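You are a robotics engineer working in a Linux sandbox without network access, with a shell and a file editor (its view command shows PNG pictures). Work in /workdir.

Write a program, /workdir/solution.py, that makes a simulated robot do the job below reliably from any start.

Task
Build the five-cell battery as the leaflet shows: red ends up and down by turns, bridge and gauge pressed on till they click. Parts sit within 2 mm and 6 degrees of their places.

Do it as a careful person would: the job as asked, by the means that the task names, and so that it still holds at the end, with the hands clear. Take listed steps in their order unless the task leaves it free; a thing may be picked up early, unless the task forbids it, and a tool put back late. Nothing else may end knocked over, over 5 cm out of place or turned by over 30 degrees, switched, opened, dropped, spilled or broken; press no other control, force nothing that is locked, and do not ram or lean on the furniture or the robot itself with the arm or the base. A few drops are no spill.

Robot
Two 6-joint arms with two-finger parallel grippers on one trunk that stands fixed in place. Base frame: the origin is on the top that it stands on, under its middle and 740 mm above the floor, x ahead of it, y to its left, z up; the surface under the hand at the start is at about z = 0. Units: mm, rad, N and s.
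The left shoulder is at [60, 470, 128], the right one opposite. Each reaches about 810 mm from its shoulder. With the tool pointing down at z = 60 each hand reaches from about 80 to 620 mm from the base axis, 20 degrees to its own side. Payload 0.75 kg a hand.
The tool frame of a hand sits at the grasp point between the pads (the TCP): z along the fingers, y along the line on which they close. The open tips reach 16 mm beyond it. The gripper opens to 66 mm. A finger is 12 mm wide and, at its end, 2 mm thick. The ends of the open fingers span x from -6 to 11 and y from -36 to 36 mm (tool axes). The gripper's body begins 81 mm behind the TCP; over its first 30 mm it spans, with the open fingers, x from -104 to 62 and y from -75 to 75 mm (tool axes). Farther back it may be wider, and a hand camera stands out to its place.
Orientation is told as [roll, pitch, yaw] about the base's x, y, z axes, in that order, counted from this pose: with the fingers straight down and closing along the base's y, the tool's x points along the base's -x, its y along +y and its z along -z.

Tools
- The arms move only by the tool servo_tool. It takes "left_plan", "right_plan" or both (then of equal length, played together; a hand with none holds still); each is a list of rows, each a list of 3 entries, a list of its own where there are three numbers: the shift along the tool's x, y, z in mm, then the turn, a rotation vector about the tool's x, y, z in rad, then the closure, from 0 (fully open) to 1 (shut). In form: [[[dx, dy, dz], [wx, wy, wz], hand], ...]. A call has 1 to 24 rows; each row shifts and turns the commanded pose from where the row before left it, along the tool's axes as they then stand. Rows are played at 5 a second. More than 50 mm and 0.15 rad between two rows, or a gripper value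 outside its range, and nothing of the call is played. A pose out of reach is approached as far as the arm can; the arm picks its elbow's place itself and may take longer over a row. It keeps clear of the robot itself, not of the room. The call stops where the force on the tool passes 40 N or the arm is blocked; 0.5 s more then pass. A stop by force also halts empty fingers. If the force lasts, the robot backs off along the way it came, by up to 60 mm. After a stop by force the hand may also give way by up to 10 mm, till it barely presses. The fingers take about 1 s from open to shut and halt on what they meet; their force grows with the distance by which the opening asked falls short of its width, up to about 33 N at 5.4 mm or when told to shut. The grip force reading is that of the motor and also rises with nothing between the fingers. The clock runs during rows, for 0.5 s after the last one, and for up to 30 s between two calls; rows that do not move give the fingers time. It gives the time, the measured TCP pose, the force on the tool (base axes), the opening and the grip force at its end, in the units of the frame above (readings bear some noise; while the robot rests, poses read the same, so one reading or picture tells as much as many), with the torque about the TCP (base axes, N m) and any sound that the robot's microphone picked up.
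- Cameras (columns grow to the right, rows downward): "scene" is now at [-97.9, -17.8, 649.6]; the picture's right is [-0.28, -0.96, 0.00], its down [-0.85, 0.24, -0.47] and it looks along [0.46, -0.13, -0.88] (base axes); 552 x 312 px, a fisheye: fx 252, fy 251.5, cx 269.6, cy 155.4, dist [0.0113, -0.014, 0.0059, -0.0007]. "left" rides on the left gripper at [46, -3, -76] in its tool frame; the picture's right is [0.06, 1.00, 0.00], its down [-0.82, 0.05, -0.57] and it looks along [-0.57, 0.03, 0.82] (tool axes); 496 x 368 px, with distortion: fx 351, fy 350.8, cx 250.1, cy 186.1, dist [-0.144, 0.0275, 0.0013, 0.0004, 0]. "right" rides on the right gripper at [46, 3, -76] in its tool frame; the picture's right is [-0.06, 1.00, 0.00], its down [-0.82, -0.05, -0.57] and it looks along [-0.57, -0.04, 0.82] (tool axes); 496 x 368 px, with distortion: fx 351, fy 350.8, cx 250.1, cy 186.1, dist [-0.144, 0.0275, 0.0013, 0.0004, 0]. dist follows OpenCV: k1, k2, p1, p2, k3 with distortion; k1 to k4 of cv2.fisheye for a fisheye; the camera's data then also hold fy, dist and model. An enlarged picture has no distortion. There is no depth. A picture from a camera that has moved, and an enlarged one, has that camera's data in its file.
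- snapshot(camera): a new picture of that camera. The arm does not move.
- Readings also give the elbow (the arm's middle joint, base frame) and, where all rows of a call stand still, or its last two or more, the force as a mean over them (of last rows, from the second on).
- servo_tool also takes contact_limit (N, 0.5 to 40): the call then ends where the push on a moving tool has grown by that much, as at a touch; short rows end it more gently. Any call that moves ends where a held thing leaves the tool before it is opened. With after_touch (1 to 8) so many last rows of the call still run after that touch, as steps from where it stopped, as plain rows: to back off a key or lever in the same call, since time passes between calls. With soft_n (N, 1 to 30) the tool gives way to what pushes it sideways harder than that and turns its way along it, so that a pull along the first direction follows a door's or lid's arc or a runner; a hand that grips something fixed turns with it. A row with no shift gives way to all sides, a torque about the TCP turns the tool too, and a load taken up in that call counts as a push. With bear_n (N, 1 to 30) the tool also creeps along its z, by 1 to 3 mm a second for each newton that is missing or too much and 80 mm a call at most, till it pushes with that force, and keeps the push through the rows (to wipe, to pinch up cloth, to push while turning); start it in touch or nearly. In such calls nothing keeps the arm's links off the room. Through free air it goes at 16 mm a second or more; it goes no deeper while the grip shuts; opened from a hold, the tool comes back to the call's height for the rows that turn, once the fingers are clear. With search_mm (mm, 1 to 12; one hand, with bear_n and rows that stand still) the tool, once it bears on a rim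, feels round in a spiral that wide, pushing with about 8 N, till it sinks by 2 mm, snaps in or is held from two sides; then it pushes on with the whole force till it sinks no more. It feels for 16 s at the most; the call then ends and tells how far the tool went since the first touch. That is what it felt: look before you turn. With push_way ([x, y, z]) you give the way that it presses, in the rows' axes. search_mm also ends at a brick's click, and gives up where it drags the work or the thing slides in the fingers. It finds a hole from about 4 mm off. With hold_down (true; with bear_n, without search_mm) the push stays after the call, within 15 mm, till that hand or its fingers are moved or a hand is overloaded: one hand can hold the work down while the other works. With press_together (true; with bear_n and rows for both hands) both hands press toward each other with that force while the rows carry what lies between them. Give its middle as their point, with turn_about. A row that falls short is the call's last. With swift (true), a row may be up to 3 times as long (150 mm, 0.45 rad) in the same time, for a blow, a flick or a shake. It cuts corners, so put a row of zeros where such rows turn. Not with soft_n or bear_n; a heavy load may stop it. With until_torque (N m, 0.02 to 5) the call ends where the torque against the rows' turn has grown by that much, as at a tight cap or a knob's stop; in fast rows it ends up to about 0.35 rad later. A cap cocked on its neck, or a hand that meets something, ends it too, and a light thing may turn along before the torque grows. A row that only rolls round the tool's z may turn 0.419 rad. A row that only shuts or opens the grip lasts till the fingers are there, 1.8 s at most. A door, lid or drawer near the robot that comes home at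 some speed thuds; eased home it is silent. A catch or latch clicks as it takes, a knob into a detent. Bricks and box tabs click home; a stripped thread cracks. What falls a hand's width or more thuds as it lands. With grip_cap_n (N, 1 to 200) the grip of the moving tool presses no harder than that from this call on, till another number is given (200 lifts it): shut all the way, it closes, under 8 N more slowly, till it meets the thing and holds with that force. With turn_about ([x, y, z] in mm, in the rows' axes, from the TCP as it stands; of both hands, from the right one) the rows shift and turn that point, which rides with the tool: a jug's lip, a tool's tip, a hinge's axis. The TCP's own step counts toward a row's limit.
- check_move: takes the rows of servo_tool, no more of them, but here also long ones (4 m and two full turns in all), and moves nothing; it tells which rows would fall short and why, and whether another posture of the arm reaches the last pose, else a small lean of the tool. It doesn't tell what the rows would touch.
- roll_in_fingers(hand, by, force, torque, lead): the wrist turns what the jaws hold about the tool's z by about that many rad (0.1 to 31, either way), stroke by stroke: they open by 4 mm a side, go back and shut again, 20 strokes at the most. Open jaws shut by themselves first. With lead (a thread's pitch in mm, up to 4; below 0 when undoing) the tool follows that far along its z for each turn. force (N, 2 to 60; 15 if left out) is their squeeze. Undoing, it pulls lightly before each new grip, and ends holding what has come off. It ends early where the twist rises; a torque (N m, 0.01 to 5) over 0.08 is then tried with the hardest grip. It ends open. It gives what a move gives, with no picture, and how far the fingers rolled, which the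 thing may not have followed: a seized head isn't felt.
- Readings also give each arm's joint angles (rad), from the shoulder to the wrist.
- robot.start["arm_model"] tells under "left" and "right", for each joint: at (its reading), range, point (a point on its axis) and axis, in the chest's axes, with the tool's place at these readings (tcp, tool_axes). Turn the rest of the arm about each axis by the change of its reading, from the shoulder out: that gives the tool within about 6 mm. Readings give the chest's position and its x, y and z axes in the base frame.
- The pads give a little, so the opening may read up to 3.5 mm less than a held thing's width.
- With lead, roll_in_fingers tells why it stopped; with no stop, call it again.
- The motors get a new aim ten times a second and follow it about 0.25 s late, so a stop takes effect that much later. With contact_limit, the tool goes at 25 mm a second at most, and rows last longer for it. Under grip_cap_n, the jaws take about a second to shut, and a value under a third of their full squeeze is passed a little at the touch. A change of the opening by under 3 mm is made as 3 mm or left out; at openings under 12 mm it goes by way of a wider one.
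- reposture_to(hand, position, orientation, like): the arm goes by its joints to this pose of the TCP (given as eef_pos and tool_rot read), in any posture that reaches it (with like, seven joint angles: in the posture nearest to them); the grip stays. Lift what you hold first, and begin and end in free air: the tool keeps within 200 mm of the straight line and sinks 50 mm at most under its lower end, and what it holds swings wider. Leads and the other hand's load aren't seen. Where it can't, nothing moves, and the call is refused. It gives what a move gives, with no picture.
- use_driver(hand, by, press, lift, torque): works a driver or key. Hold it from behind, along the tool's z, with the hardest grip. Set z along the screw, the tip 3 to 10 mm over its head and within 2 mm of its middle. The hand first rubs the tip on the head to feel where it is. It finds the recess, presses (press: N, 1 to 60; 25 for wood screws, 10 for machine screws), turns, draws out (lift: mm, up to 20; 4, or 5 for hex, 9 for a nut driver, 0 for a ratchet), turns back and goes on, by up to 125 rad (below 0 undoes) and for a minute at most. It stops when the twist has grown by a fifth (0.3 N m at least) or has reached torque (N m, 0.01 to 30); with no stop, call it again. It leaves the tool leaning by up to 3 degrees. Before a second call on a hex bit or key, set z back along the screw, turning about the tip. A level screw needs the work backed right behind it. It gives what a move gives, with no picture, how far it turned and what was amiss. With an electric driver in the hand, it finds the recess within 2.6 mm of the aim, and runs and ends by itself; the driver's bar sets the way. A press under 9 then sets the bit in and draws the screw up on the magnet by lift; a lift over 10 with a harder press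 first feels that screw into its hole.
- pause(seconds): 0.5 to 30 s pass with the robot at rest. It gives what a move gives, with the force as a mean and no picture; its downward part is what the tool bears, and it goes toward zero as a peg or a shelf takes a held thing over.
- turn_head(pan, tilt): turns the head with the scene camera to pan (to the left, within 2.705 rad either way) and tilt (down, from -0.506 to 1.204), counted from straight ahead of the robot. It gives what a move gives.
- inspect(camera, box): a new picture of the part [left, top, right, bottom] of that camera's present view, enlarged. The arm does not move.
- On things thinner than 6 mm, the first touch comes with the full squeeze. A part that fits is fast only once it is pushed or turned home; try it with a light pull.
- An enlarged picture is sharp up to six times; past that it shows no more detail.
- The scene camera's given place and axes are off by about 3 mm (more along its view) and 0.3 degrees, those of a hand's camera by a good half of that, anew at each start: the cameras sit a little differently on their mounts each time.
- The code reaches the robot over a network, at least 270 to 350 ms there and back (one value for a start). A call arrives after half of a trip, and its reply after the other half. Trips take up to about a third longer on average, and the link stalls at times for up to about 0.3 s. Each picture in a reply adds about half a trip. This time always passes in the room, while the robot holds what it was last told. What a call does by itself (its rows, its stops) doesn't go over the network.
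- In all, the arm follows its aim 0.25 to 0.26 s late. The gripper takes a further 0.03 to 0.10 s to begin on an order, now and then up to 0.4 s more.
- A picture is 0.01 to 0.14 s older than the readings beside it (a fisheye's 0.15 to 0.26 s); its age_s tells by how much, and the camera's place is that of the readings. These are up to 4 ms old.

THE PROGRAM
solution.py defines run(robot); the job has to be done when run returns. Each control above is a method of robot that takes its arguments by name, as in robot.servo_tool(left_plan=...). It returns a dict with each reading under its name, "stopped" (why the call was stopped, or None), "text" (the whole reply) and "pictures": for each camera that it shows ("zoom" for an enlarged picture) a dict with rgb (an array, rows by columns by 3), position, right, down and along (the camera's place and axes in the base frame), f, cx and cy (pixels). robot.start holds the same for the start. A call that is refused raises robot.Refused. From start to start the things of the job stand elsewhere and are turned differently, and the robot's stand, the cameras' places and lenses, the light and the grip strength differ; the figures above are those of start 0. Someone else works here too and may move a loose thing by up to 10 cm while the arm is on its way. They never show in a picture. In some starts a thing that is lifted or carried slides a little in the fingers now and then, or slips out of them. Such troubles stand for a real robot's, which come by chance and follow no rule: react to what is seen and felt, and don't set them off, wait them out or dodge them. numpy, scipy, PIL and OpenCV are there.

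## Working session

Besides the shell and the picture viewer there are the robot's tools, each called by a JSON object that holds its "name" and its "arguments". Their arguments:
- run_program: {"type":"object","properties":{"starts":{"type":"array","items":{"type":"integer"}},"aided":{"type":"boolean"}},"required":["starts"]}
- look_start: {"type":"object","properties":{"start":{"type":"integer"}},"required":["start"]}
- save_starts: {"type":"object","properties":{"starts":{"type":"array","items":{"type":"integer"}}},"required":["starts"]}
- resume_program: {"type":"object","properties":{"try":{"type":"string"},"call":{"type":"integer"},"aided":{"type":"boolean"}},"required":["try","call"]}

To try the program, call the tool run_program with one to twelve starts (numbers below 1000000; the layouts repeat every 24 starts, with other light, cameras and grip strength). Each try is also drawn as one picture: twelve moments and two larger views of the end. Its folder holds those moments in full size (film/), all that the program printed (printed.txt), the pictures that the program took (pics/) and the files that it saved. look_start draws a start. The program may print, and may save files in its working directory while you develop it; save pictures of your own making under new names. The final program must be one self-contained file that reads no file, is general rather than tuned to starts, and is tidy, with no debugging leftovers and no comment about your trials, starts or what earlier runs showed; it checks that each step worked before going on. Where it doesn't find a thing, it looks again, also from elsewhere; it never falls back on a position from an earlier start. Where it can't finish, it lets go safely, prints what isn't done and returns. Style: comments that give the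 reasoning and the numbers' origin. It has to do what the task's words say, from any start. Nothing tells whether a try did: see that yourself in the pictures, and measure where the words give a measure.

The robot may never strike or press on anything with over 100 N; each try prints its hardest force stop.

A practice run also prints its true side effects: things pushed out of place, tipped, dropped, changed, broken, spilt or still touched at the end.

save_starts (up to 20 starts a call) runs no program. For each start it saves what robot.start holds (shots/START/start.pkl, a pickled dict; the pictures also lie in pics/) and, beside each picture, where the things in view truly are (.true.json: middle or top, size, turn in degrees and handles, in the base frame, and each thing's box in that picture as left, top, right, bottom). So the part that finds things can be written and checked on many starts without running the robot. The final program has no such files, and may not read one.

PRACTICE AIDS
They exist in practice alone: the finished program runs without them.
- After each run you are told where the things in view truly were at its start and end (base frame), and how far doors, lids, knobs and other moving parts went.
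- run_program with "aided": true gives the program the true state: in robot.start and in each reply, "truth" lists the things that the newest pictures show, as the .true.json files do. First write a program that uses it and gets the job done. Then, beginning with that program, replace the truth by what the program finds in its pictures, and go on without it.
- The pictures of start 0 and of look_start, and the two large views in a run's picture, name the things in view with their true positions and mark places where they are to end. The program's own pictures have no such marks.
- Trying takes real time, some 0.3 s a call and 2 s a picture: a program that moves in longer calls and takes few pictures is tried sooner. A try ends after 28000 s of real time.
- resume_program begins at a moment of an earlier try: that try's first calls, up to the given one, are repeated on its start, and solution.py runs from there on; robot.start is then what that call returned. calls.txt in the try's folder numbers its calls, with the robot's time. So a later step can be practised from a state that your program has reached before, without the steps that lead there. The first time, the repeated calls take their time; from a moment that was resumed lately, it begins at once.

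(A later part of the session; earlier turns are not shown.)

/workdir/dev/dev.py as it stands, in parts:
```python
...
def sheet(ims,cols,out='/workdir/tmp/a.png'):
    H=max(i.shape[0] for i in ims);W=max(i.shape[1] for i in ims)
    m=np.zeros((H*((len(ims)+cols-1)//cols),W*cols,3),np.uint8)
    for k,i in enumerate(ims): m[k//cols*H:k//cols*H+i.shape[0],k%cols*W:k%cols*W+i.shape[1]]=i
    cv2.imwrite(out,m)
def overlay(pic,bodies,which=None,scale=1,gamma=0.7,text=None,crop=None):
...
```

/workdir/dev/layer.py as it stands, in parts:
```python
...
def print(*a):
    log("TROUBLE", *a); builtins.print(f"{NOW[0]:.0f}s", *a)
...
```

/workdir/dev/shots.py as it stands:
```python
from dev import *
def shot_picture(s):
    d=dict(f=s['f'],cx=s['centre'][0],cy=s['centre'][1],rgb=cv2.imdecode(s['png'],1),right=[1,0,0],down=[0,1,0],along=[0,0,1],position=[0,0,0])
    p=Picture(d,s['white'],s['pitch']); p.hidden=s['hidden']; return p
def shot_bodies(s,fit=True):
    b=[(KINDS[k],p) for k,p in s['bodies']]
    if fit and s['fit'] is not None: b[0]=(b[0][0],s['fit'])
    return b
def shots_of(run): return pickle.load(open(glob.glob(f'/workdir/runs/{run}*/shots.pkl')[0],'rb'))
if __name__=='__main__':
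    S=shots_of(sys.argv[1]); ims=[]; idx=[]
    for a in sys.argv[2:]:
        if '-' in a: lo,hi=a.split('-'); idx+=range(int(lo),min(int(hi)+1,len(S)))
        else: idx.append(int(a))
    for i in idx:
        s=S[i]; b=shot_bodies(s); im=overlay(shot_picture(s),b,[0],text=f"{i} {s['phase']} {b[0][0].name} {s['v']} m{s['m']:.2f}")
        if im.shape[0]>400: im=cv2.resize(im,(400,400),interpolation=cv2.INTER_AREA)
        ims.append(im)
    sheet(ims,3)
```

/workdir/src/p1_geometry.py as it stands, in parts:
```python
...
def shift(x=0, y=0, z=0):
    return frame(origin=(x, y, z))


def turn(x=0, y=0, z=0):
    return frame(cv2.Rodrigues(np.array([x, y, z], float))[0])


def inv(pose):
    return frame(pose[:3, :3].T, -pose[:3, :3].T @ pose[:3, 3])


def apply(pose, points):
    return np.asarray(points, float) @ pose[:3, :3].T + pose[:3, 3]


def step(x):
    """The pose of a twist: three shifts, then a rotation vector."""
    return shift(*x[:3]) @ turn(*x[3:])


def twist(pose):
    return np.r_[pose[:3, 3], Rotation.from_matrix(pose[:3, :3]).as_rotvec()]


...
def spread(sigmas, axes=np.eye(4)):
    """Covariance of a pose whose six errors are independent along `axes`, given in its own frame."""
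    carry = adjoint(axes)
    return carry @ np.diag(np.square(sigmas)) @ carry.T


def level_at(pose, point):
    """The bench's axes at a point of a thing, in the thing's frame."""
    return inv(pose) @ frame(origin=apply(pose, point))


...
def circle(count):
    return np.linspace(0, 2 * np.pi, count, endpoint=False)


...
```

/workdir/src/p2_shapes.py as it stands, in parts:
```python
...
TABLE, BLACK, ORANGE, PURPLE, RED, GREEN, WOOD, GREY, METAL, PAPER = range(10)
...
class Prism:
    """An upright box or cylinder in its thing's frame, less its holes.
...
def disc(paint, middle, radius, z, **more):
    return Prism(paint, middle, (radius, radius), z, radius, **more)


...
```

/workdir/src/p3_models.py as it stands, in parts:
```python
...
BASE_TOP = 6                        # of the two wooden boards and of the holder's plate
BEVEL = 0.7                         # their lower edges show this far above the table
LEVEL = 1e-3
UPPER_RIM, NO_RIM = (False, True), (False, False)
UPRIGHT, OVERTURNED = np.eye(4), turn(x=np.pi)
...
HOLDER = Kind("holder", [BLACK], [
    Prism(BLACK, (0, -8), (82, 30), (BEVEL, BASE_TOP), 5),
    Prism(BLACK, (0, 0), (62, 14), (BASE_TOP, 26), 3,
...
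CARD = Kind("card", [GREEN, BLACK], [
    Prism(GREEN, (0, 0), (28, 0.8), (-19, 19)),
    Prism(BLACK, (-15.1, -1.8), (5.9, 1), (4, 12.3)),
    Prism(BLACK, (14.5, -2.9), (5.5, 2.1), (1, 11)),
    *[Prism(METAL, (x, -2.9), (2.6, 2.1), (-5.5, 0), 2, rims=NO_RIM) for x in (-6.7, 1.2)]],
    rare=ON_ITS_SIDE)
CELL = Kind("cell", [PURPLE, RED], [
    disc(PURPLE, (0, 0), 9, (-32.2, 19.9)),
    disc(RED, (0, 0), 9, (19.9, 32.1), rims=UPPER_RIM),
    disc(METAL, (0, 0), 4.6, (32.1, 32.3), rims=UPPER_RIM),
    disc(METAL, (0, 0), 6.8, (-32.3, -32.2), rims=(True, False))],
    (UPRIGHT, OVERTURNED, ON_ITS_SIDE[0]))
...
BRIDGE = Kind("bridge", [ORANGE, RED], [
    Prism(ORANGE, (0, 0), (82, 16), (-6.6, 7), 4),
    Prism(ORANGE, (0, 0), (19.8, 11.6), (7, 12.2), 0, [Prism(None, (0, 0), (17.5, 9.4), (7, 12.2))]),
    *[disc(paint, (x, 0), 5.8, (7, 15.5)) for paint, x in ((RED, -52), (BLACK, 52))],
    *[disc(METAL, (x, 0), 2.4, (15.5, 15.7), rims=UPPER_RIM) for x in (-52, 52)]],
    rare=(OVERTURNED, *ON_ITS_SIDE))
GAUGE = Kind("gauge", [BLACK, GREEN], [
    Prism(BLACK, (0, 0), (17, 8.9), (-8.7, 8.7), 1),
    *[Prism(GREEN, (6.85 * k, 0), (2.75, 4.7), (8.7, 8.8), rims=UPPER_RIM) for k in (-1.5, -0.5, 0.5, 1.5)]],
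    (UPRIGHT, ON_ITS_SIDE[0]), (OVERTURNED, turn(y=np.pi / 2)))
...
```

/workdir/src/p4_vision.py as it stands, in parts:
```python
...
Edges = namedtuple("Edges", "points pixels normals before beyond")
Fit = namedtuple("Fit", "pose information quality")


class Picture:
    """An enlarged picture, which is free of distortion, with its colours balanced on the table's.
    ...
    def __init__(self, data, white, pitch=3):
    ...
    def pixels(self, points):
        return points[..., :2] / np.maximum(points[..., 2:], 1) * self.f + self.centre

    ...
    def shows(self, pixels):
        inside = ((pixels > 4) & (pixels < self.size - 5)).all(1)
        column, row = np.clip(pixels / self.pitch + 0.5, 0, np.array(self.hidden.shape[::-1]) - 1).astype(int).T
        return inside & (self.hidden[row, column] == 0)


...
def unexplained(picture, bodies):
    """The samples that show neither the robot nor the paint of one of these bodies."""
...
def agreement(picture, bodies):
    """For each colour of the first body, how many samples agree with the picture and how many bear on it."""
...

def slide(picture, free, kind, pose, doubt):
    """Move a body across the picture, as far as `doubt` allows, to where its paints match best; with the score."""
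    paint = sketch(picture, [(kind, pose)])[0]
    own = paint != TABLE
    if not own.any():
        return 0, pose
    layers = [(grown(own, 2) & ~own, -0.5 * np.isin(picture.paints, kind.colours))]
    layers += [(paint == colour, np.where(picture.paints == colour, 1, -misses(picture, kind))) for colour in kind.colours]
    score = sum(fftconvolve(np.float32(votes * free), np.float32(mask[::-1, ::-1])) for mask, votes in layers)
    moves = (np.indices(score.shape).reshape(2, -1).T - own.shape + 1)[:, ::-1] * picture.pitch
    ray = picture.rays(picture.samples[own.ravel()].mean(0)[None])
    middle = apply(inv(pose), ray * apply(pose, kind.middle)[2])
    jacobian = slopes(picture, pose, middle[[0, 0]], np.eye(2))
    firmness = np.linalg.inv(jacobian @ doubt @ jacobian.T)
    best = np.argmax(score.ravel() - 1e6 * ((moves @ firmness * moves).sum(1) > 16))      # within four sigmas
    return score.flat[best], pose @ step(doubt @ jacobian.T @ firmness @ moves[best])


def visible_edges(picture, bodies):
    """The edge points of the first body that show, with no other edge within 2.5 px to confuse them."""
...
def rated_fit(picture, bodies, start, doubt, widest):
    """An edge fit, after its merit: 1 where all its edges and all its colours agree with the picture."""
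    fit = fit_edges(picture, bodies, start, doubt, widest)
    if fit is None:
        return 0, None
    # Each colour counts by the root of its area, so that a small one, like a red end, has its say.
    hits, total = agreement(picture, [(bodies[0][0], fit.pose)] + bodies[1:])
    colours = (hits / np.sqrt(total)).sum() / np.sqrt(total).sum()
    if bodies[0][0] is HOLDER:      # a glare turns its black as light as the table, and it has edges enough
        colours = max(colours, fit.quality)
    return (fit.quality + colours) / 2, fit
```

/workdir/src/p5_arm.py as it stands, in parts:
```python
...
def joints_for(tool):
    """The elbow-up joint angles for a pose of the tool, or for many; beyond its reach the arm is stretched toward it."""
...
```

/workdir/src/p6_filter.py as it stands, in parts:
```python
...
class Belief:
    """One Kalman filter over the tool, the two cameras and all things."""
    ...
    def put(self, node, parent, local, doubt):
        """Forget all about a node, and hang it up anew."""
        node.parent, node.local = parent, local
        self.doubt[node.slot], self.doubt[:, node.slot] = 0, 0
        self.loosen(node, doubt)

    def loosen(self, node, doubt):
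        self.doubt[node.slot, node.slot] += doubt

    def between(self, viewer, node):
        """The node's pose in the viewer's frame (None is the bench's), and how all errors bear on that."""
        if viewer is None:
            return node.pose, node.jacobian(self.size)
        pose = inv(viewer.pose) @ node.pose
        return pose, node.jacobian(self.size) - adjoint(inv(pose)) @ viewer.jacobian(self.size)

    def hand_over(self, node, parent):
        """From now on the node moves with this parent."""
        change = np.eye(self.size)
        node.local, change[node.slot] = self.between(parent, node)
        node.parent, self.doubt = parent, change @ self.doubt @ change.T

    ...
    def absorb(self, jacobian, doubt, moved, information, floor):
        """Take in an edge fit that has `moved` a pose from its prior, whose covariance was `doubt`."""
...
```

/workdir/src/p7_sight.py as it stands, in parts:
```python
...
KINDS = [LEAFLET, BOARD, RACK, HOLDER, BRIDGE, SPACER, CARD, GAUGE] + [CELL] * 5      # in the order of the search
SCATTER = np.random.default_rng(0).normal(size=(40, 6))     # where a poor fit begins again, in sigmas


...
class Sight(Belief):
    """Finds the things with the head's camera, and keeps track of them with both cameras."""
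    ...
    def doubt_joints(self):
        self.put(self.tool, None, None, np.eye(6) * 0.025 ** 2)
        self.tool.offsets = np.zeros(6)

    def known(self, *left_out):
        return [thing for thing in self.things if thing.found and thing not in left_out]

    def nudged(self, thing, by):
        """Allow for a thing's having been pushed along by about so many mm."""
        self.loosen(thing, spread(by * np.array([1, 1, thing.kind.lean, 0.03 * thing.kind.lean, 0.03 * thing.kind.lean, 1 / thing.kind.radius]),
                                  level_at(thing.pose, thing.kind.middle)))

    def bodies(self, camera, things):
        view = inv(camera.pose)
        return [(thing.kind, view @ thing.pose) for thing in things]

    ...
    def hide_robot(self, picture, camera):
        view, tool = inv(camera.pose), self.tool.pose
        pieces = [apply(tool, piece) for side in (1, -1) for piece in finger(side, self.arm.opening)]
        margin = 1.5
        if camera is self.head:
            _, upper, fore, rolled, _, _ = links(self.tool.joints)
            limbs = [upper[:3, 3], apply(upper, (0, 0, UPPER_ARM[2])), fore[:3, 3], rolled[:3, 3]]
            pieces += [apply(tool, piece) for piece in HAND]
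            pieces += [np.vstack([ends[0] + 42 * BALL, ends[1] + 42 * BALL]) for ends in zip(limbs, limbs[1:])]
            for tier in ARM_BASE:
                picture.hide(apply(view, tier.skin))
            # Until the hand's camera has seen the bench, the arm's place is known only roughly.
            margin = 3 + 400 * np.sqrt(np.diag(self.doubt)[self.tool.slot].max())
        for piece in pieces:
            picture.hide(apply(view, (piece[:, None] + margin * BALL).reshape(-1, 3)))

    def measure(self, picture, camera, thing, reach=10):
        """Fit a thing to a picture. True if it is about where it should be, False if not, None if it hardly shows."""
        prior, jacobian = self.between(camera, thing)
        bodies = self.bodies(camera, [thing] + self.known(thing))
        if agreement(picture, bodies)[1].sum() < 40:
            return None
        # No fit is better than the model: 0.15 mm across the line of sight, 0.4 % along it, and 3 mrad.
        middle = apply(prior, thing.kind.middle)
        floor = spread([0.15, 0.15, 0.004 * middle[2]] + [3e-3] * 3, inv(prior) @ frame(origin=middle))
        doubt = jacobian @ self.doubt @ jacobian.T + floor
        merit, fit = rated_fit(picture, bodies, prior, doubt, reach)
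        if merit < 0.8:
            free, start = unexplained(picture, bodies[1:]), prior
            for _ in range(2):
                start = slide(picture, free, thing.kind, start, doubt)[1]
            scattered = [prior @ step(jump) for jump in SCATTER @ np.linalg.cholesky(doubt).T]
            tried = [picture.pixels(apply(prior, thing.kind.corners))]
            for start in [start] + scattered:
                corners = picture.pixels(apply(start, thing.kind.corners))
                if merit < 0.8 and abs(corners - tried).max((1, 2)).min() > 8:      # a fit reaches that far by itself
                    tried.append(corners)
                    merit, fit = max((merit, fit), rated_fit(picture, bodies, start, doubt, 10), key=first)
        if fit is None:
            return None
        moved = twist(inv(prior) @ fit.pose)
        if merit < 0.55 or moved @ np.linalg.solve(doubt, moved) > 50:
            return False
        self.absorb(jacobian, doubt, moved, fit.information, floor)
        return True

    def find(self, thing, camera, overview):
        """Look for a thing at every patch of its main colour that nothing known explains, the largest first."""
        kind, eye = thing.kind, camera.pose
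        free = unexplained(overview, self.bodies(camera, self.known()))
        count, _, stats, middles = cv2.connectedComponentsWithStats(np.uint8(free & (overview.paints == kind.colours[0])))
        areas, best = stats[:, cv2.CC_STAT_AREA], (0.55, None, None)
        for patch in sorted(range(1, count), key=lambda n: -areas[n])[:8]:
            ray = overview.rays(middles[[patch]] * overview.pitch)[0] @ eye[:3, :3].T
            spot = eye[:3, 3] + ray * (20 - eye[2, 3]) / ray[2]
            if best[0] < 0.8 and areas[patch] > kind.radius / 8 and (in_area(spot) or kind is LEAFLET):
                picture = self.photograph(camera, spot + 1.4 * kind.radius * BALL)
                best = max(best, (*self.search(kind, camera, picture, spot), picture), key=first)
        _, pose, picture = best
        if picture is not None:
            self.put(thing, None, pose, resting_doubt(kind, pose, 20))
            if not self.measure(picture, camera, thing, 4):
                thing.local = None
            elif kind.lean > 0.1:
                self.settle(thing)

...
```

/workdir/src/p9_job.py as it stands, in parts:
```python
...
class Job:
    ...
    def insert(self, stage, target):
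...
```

```bash
cd /workdir; rm -rf bak/src_b; cp -r src bak/src_b; python - <<'E'
import re
def sub(f,a,b,n=1):
    s=open(f).read(); assert s.count(a)>=1,(f,a); assert n==0 or s.count(a)==n,(f,a,s.count(a)); open(f,'w').write(s.replace(a,b))
f='src/p3_models.py'
sub(f,"BEVEL = 0.7 ","BEVEL = 1.0 ")
sub(f,"Prism(BLACK, (0, -8), (82, 30), (BEVEL","Prism(BLACK, (0, -8.1), (81.8, 29.8), (BEVEL")
sub(f,"Prism(BLACK, (-15.1, -1.8), (5.9, 1), (4, 12.3))","Prism(BLACK, (-15.1, -1.9), (5.9, 1.1), (2.8, 12.3))")
sub(f,"""    disc(PURPLE, (0, 0), 9, (-32.2, 19.9)),
    disc(RED, (0, 0), 9, (19.9, 32.1), rims=UPPER_RIM),
    disc(METAL, (0, 0), 4.6, (32.1, 32.3), rims=UPPER_RIM),
    disc(METAL, (0, 0), 6.8, (-32.3, -32.2), rims=(True, False))],""","""    disc(PURPLE, (0, 0), 9.1, (-31.9, 20.1)),
    disc(RED, (0, 0), 9.1, (20.1, 31.8), rims=UPPER_RIM),
    disc(METAL, (0, 0), 4.6, (31.8, 32.4), rims=UPPER_RIM),
    disc(METAL, (0, 0), 6.9, (-32.3, -31.9), rims=(True, False))],""")
sub(f,"""    Prism(ORANGE, (0, 0), (82, 16), (-6.6, 7), 4),
    Prism(ORANGE, (0, 0), (19.8, 11.6), (7, 12.2), 0, [Prism(None, (0, 0), (17.5, 9.4), (7, 12.2))]),
    *[disc(paint, (x, 0), 5.8, (7, 15.5)) for paint, x in ((RED, -52), (BLACK, 52))],
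    *[disc(METAL, (x, 0), 2.4, (15.5, 15.7), rims=UPPER_RIM) for x in (-52, 52)]],""","""    Prism(ORANGE, (0, 0), (81.7, 15.8), (-6.4, 7), 4),
    Prism(ORANGE, (0, 0), (19.5, 11.6), (7, 12.2), 0, [Prism(None, (0, 0), (17.4, 9.4), (7, 12.2))]),
    *[disc(paint, (x, 0), 5.85, (7, 15.1)) for paint, x in ((RED, -52), (BLACK, 52))],
    *[disc(METAL, (x, 0), 2.4, (15.1, 16.3), rims=UPPER_RIM) for x in (-52, 52)]],""")
sub(f,"""    Prism(BLACK, (0, 0), (17, 8.9), (-8.7, 8.7), 1),
    *[Prism(GREEN, (6.85 * k, 0), (2.75, 4.7), (8.7, 8.8), rims=UPPER_RIM)""","""    Prism(BLACK, (0, 0), (17, 8.85), (-8.35, 8.35), 1),
    *[Prism(GREEN, (7.06 * k, 0), (2.7, 4.55), (8.35, 8.95), rims=UPPER_RIM)""")

f='src/p4_vision.py'
s=open(f).read().rstrip('\n')
s+='''


def best_fit(picture, bodies, doubt, widest):
    """Fit the first body from its listed pose and, while that comes out poor, from elsewhere within `doubt`."""
    kind, prior = bodies[0]

    def starts():
        free, pose = unexplained(picture, bodies[1:]), prior
        for _ in range(2):
            pose = slide(picture, free, kind, pose, doubt)[1]
        yield pose
        yield from (prior @ step(jump) for jump in SCATTER @ np.linalg.cholesky(doubt).T)

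    merit, fit = rated_fit(picture, bodies, prior, doubt, widest)
    tried = [picture.pixels(apply(prior, kind.corners))]
    for start in starts() if merit < GOOD else ():
        corners = picture.pixels(apply(start, kind.corners))
        if merit < GOOD and abs(corners - tried).max((1, 2)).min() > 8:      # a fit reaches that far by itself
            tried.append(corners)
            merit, fit = max((merit, fit), rated_fit(picture, bodies, start, doubt, 10), key=first)
    moved = twist(inv(prior) @ fit.pose) if fit else np.zeros(6)
    return merit * (moved @ np.linalg.solve(doubt, moved) < 50), fit


def model_error(pose, points):
    """The covariance that no fit of these edge points gets below, as models and edges are off by 0.15 to 0.3 mm.

    The distance is told by the size alone, so it is the worse the smaller the part that shows.
    """
    x, y, z = middle = apply(pose, points.mean(0))
    distance = np.linalg.norm(middle)
    sight = inv(pose) @ turn(z=np.arctan2(y, x)) @ turn(y=np.arccos(z / distance)) @ shift(z=distance)
    size = np.linalg.norm(apply(inv(sight), points)[:, :2].std(0))
    return spread([0.15, 0.15, 0.3 * distance / size, 0.25 / size, 0.25 / size, 0.15 / size], sight)


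'''
open(f,'w').write(s)
sub(f,'''Fit = namedtuple("Fit", "pose information quality")
''','''Fit = namedtuple("Fit", "pose information quality")
GOOD, FAIR = 0.8, 0.55              # merits: a true fit in plain view is over the first, a false one under the second
SCATTER = np.random.default_rng(0).normal(size=(40, 6))     # where a poor fit begins again, in sigmas
''')
f='src/p7_sight.py'
sub(f,"SCATTER = np.random.default_rng(0).normal(size=(40, 6))     # where a poor fit begins again, in sigmas\n","")
s=open(f).read()
a=s.index("    def measure("); b=s.index("    def find(")
s=s[:a]+'''    def measure(self, picture, camera, thing, reach=10):
        """Fit a thing to a picture. True if it is about where it should be, False if not, None if it hardly shows."""
        prior, jacobian = self.between(camera, thing)
        bodies = self.bodies(camera, [thing] + self.known(thing))
        points = visible_edges(picture, bodies).points
        if len(points) < 15 or agreement(picture, bodies)[1].sum() < 40:
            return None
        plain, floor = len(points) > len(thing.kind.rims) / 8, model_error(prior, points)
        doubt = jacobian @ self.doubt @ jacobian.T + floor
        merit, fit = best_fit(picture, bodies, doubt, reach)
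        if merit < GOOD and plain:      # it may have slipped or been pushed, which a clearly better fit would show
            play = self.play(thing, 6)
            afresh = best_fit(picture, bodies, doubt + play, 10)
            if afresh[0] > max(merit, 0.62) + 0.08:
                self.loosen(thing, play)
                (merit, fit), doubt = afresh, doubt + play
        if merit < FAIR:
            return False if plain else None
        # Where many edges are not met, some that are met are the wrong ones.
        floor *= (1 + 10 * max(0, 0.85 - fit.quality)) ** 2
        self.absorb(jacobian, doubt, twist(inv(prior) @ fit.pose), fit.information, floor)
        return True

'''+s[b:]
a=s.index("    def nudged("); b=s.index("    def bodies(")
s=s[:a]+'''    def play(self, thing, by):
        """The covariance of a shift by about so many mm: between the pads, or along what the thing rests on."""
        if thing.parent is self.tool:
            return spread(by * np.array([1, 0.2, 1, 0.007, 0.045, 0.01]), inv(thing.local) @ shift(z=12))
        lean = thing.kind.lean
        return spread(by * np.array([1, 1, 2 * lean, 0.1 * lean, 0.1 * lean, 1 / thing.kind.radius]),
                      level_at(thing.pose, thing.kind.middle))

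    def nudged(self, thing, by):
        self.loosen(thing, self.play(thing, by))

'''+s[b:]
open(f,'w').write(s)
sub(f,'''        self.put(self.tool, None, None, np.eye(6) * 0.025 ** 2)
        self.tool.offsets = np.zeros(6)
''','''        self.put(self.tool, None, None, np.diag([0.02, 0.015, 0.015, 0.035, 0.035, 0.04]) ** 2)
''')
sub(f,"margin = 3 + 400 * np.sqrt","margin = 3 + 250 * np.sqrt")
E
cat > dev/refit.py <<'E'
from shots import *
def remeasure(s,held=None):
    pic=shot_picture(s); b=shot_bodies(s,False); S=Sight.__new__(Sight); Belief.__init__(S,None,[k for k,_ in b]); S.put(S.head,None,s['pose'],np.zeros((6,6)))
    for t,(k,p) in zip(S.things,b): S.put(t,None,s['pose']@p,np.zeros((6,6)))
    t=S.things[0]
    if held:
        class A: joints=joints_for(s['tool'])
        S.tool.arm=A; S.hand_over(t,S.tool)
    S.loosen(t,s['S']); t0=time.time(); before=t.pose; v=S.measure(pic,S.head,t)
    x=twist(inv(before)@t.pose); x[3:]=np.degrees(x[3:]); b[0]=(b[0][0],inv(s['pose'])@t.pose)
    return v,x,round(time.time()-t0,1),overlay(pic,b,[0])
if __name__=='__main__':
    S=shots_of(sys.argv[1]); ims=[]
    for i in sys.argv[2:]:
        r=remeasure(S[int(i.rstrip('h'))],i.endswith('h')); print(i,*r[:3]); ims.append(r[3])
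    sheet(ims,3)
E
cd dev; python refit.py 019_start7 220h 226h 232h 244h 256h 268h
```

```text
220h True [ -1.24  -1.13  -1.54 -10.2   -1.02   0.17] 0.6
226h True [-1.16 -1.49 -2.57 -8.83 -0.79 -0.3 ] 0.2
232h True [ 0.    0.05  0.03 -0.25 -0.04 -0.01] 0.2
244h True [ -0.68  -2.5   -1.39 -20.96  -1.7    2.83] 0.2
256h True [ -0.7   -5.52  -0.76 -35.77  -1.75   2.62] 0.9
268h True [ -0.18  -5.26  -0.42 -46.28  -1.14   1.84] 0.8
```

View /workdir/tmp/a.png

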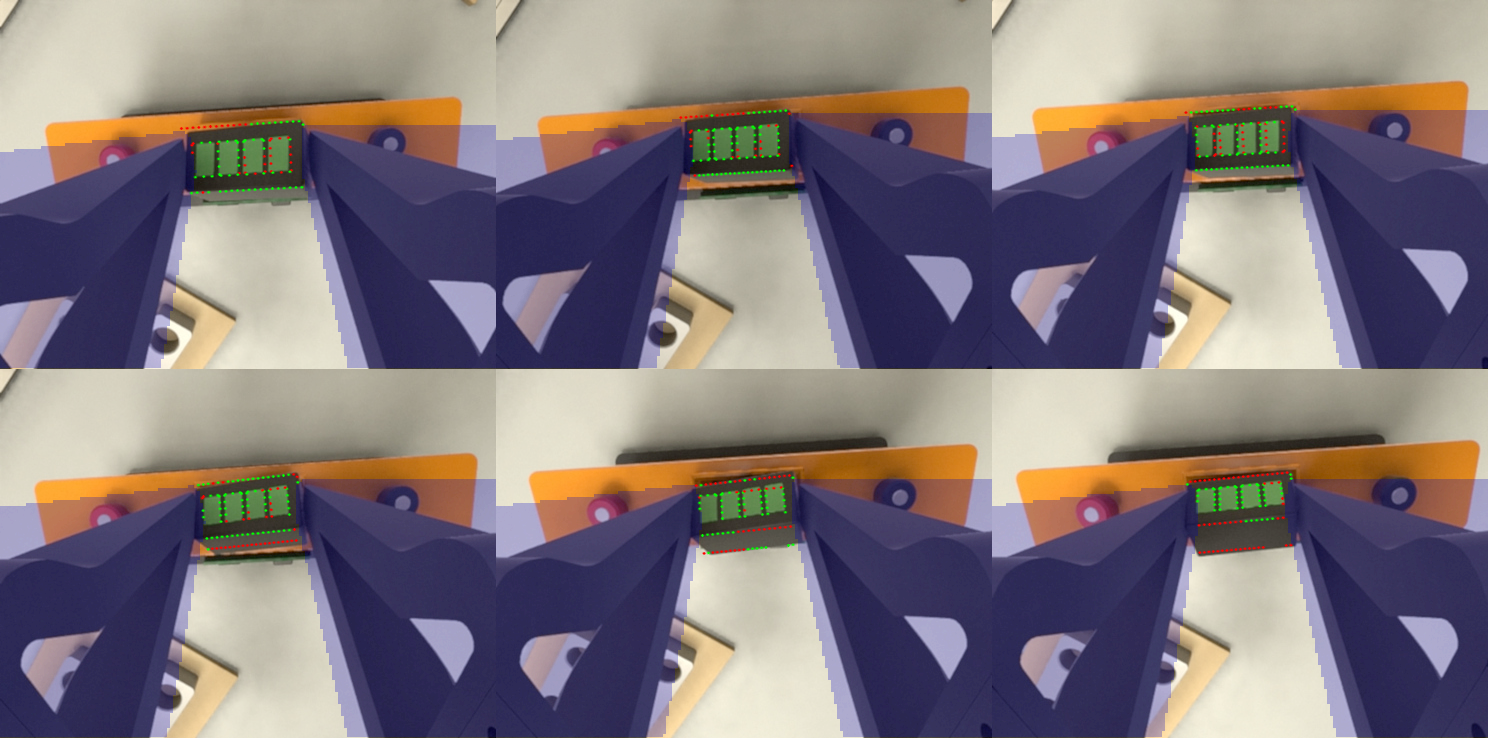

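```bash
cd /workdir; sed -i 's|np.array(\[1, 0.2, 1, 0.007, 0.045, 0.01\])|np.array([1, 0.2, 1, 0.5 / thing.kind.radius, 0.045, 0.5 / thing.kind.radius])|' src/p7_sight.py; cd dev; python refit.py 019_start7 220h 226h 232h 244h 256h 268h; cat > /tmp/c.py <<'E'
import sys; sys.path.insert(0,'/workdir/dev')
from shots import *
from collections import defaultdict
R=defaultdict(list)
for r in ['019_start9','019_start0','019_start13','019_start7']:
    for i,s in enumerate(shots_of(r)):
        b=shot_bodies(s); k=b[0][0]
        if k in (GAUGE,CELL,BRIDGE,CARD) and s['v'] and s['m']>.6:
            pic=shot_picture(s); h,t=agreement(pic,b)
            flip={GAUGE:OVERTURNED,CELL:OVERTURNED,BRIDGE:turn(z=np.pi),CARD:turn(z=np.pi)}[k]
            m2,f2=rated_fit(pic,[(k,b[0][1]@flip)]+b[1:],b[0][1]@flip,s['S']+np.eye(6)*1e-4,10)
            h2,t2=agreement(pic,[(k,f2.pose if f2 else b[0][1]@flip)]+b[1:])
            R[k.name,s['cam']].append((s['m'],h[0]/t[0],h[1]/t[1] if t[1]>25 else np.nan,m2,h2[1]/t2[1] if t2[1]>25 else np.nan))
for k,v in R.items():
    v=np.array(v); print(k,len(v),'true: m,c0,c1 min/5%',np.nanmin(v[:,:3],0),np.nanpercentile(v[:,:3],5,axis=0),'flipped: m,c1 max/90%',np.nanmax(v[:,3:],0),np.nanpercentile(v[:,3:],90,axis=0), 'c1 none',np.isnan(v[:,2]).sum(),np.isnan(v[:,4]).sum())
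E
python /tmp/c.py
```

```text
220h True [  0.67  -2.57  -0.98 -20.68 -15.56  -0.29] 0.8
226h True [-0.04 -1.53 -2.7  -8.12 -9.17 -0.44] 0.3
232h True [ 0.    0.05  0.03 -0.25 -0.04 -0.01] 0.2
244h True [  0.65  -3.21   0.56 -26.95 -12.01   2.34] 1.0
256h True [  0.26  -5.14  -0.69 -37.81  -8.96   3.91] 1.0
268h True [ -0.08  -4.69   2.12 -37.98  -1.55   2.7 ] 0.8
('bridge', 'head') 53 true: m,c0,c1 min/5% [0.83 0.96 0.3 ] [0.9  0.96 0.42] flipped: m,c1 max/90% [0.91 0.03] [0.9  0.01] c1 none 22 1
('card', 'head') 46 true: m,c0,c1 min/5% [0.64 0.78 0.04] [0.7  0.85 0.11] flipped: m,c1 max/90% [0.79 0.35] [0.78 0.12] c1 none 9 6
('gauge', 'head') 15 true: m,c0,c1 min/5% [0.65 0.29 0.96] [0.66 0.38 0.97] flipped: m,c1 max/90% [0.76 0.  ] [0.74 0.  ] c1 none 4 3
('cell', 'head') 176 true: m,c0,c1 min/5% [0.63 0.   0.  ] [0.74 0.7  0.82] flipped: m,c1 max/90% [0.88 0.31] [0.72 0.02] c1 none 82 24
('card', 'hand') 33 true: m,c0,c1 min/5% [0.6  0.57 0.  ] [0.65 0.76 0.2 ] flipped: m,c1 max/90% [0.91 0.98] [0.86 0.98] c1 none 3 3
('cell', 'hand') 217 true: m,c0,c1 min/5% [0.65 0.   0.  ] [0.71 0.26 0.  ] flipped: m,c1 max/90% [0.9 0.2] [0.51 0.02] c1 none 54 1
('bridge', 'hand') 58 true: m,c0,c1 min/5% [0.72 0.84 0.  ] [0.79 0.9  0.08] flipped: m,c1 max/90% [0.94 0.12] [0.91 0.06] c1 none 14 10
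('gauge', 'hand') 39 true: m,c0,c1 min/5% [0.64 0.6  0.  ] [0.66 0.65 0.63] flipped: m,c1 max/90% [0.92 0.  ] [0.73 0.  ] c1 none 4 1
```

View /workdir/tmp/a.png

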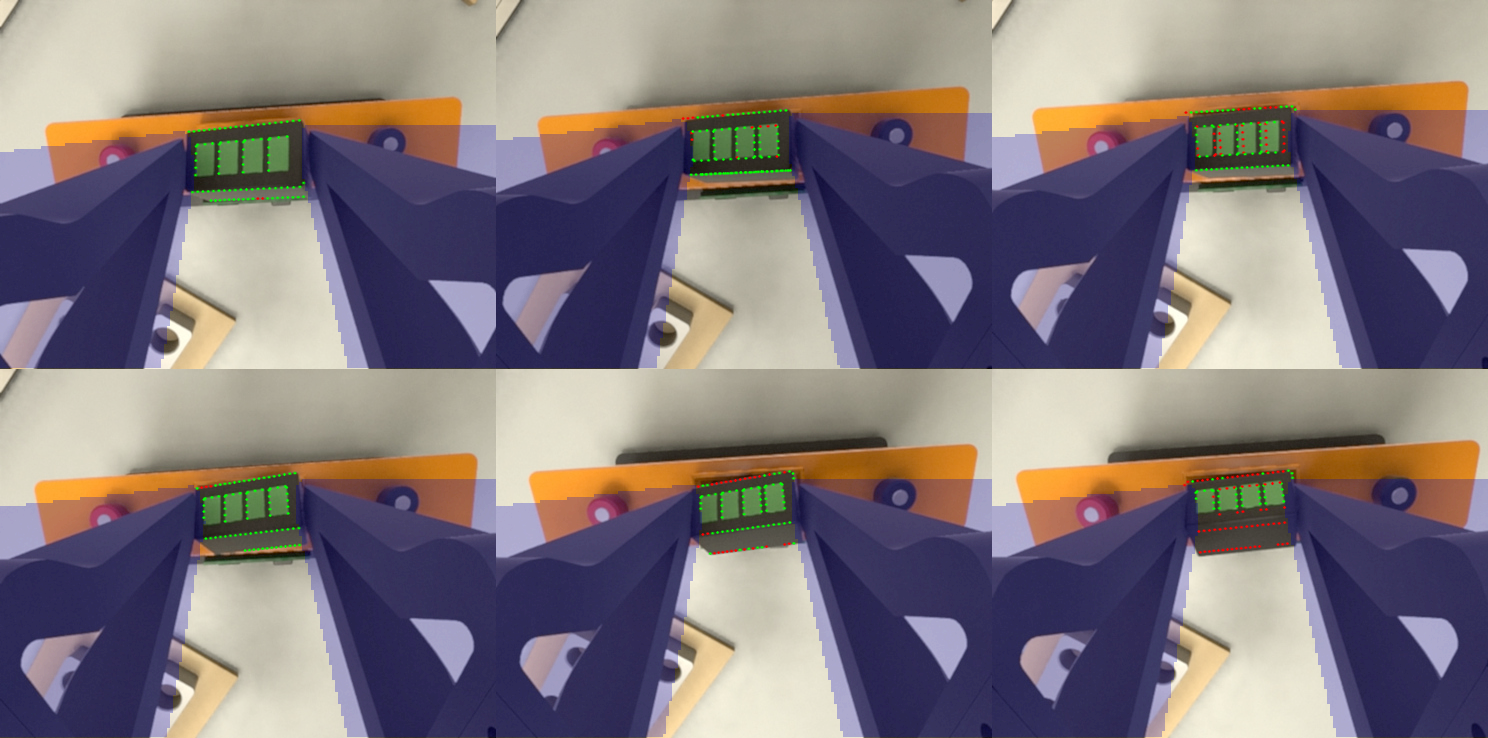

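```bash
cd /workdir; python - <<'E'
def sub(f,a,b,n=1):
    s=open(f).read(); assert s.count(a)>=1,(f,a); assert n==0 or s.count(a)==n,(f,a,s.count(a)); open(f,'w').write(s.replace(a,b))
f='src/p4_vision.py'
sub(f,'''    # Each colour counts by the root of its area, so that a small one, like a red end, has its say.
    hits, total = agreement(picture, [(bodies[0][0], fit.pose)] + bodies[1:])
    colours = (hits / np.sqrt(total)).sum() / np.sqrt(total).sum()
''','''    colours = likeness(picture, bodies, fit.pose)
''')
sub(f,'''def slide(''','''def likeness(picture, bodies, pose):
    """The share of agreement at this pose. Each colour counts by the root of its area, so that a small one has its say."""
    hits, total = agreement(picture, [(bodies[0][0], pose)] + bodies[1:])
    return (hits / np.sqrt(total)).sum() / np.sqrt(total).sum()


def slide(''')
E
cat > /tmp/c.py <<'E'
import sys; sys.path.insert(0,'/workdir/dev')
from shots import *
from collections import defaultdict
R=defaultdict(list)
TW={GAUGE:[turn(x=a) for a in circle(4)[1:]],CELL:[OVERTURNED],BRIDGE:[turn(z=np.pi)],CARD:[turn(z=np.pi),turn(y=np.pi),OVERTURNED]}
for r in ['019_start9','019_start0','019_start13','019_start7']:
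    for i,s in enumerate(shots_of(r)):
        b=shot_bodies(s); k=b[0][0]
        if k in TW and s['v'] and s['m']>.6:
            pic=shot_picture(s); l=likeness(pic,b,b[0][1]); t=[likeness(pic,b,b[0][1]@w) for w in TW[k]]
            R[k.name,s['cam'],s['phase'][:3]].append(l-max(t))
            if l-max(t)<-.02: print(r,i,k.name,s['cam'],s['phase'],round(l,2),np.round(t,2))
for k,v in sorted(R.items()): print(k,len(v),np.percentile(v,[0,10,50]))
E
python /tmp/c.py
```

```text
019_start9 36 card hand verify 0.8 [0.86 0.73 0.79]
019_start9 205 gauge hand pick 0.82 [0.9  0.85 0.44]
019_start9 209 gauge hand release 0.86 [0.94 0.85 0.46]
019_start0 76 card hand verify 0.44 [0.52 0.44 0.74]
019_start13 24 card hand insert 0.84 [0.96 0.87 0.92]
019_start13 28 card hand insert 0.93 [0.97 0.8  0.91]
019_start13 414 card head take_stock 0.7 [0.65 0.65 0.82]
019_start7 55 card hand verify 0.8 [0.84 0.84 0.84]
019_start7 291 card hand calibrate 0.36 [0.71 0.35 0.64]
019_start7 311 card hand calibrate 0.69 [0.96 0.8  0.95]
019_start7 357 card hand calibrate 0.74 [0.96 0.87 0.95]
('bridge', 'hand', 'cal') 6 [0.   0.   0.13]
('bridge', 'hand', 'ins') 36 [0.   0.   0.12]
('bridge', 'hand', 'pic') 8 [0.05 0.06 0.15]
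('bridge', 'hand', 'ver') 8 [0.08 0.11 0.15]
('bridge', 'head', 'ins') 36 [0.02 0.06 0.1 ]
('bridge', 'head', 'tak') 9 [0.16 0.16 0.17]
('bridge', 'head', 'ver') 8 [0.06 0.06 0.1 ]
('card', 'hand', 'cal') 3 [-0.35 -0.33 -0.27]
('card', 'hand', 'ins') 12 [-0.13 -0.04  0.  ]
('card', 'hand', 'pic') 8 [0.15 0.16 0.21]
('card', 'hand', 'ver') 10 [-0.3  -0.08 -0.01]
('card', 'head', 'ins') 12 [0.   0.02 0.3 ]
('card', 'head', 'tak') 9 [-0.12  0.02  0.07]
('card', 'head', 'ver') 25 [0.   0.03 0.3 ]
('cell', 'hand', 'ins') 104 [0.53 0.6  0.7 ]
('cell', 'hand', 'pic') 44 [0.45 0.56 0.73]
('cell', 'hand', 'put') 2 [0.61 0.62 0.64]
('cell', 'hand', 'rel') 2 [0.63 0.63 0.63]
('cell', 'hand', 'ver') 65 [0.   0.66 0.79]
('cell', 'head', 'ins') 66 [0.   0.25 0.47]
('cell', 'head', 'put') 1 [0.88 0.88 0.88]
('cell', 'head', 'tak') 42 [0.47 0.49 0.63]
('cell', 'head', 'ver') 67 [0.   0.16 0.59]
('gauge', 'hand', 'ins') 20 [0.5  0.52 0.59]
('gauge', 'hand', 'pic') 13 [-0.08 -0.01  0.5 ]
('gauge', 'hand', 'put') 2 [-0.01  0.05  0.3 ]
('gauge', 'hand', 'rel') 2 [-0.08 -0.02  0.22]
('gauge', 'hand', 'ver') 2 [0.58 0.58 0.59]
('gauge', 'head', 'ins') 2 [0.21 0.22 0.26]
('gauge', 'head', 'tak') 10 [-0.   -0.    0.45]
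('gauge', 'head', 'ver') 3 [0.49 0.49 0.5 ]
```

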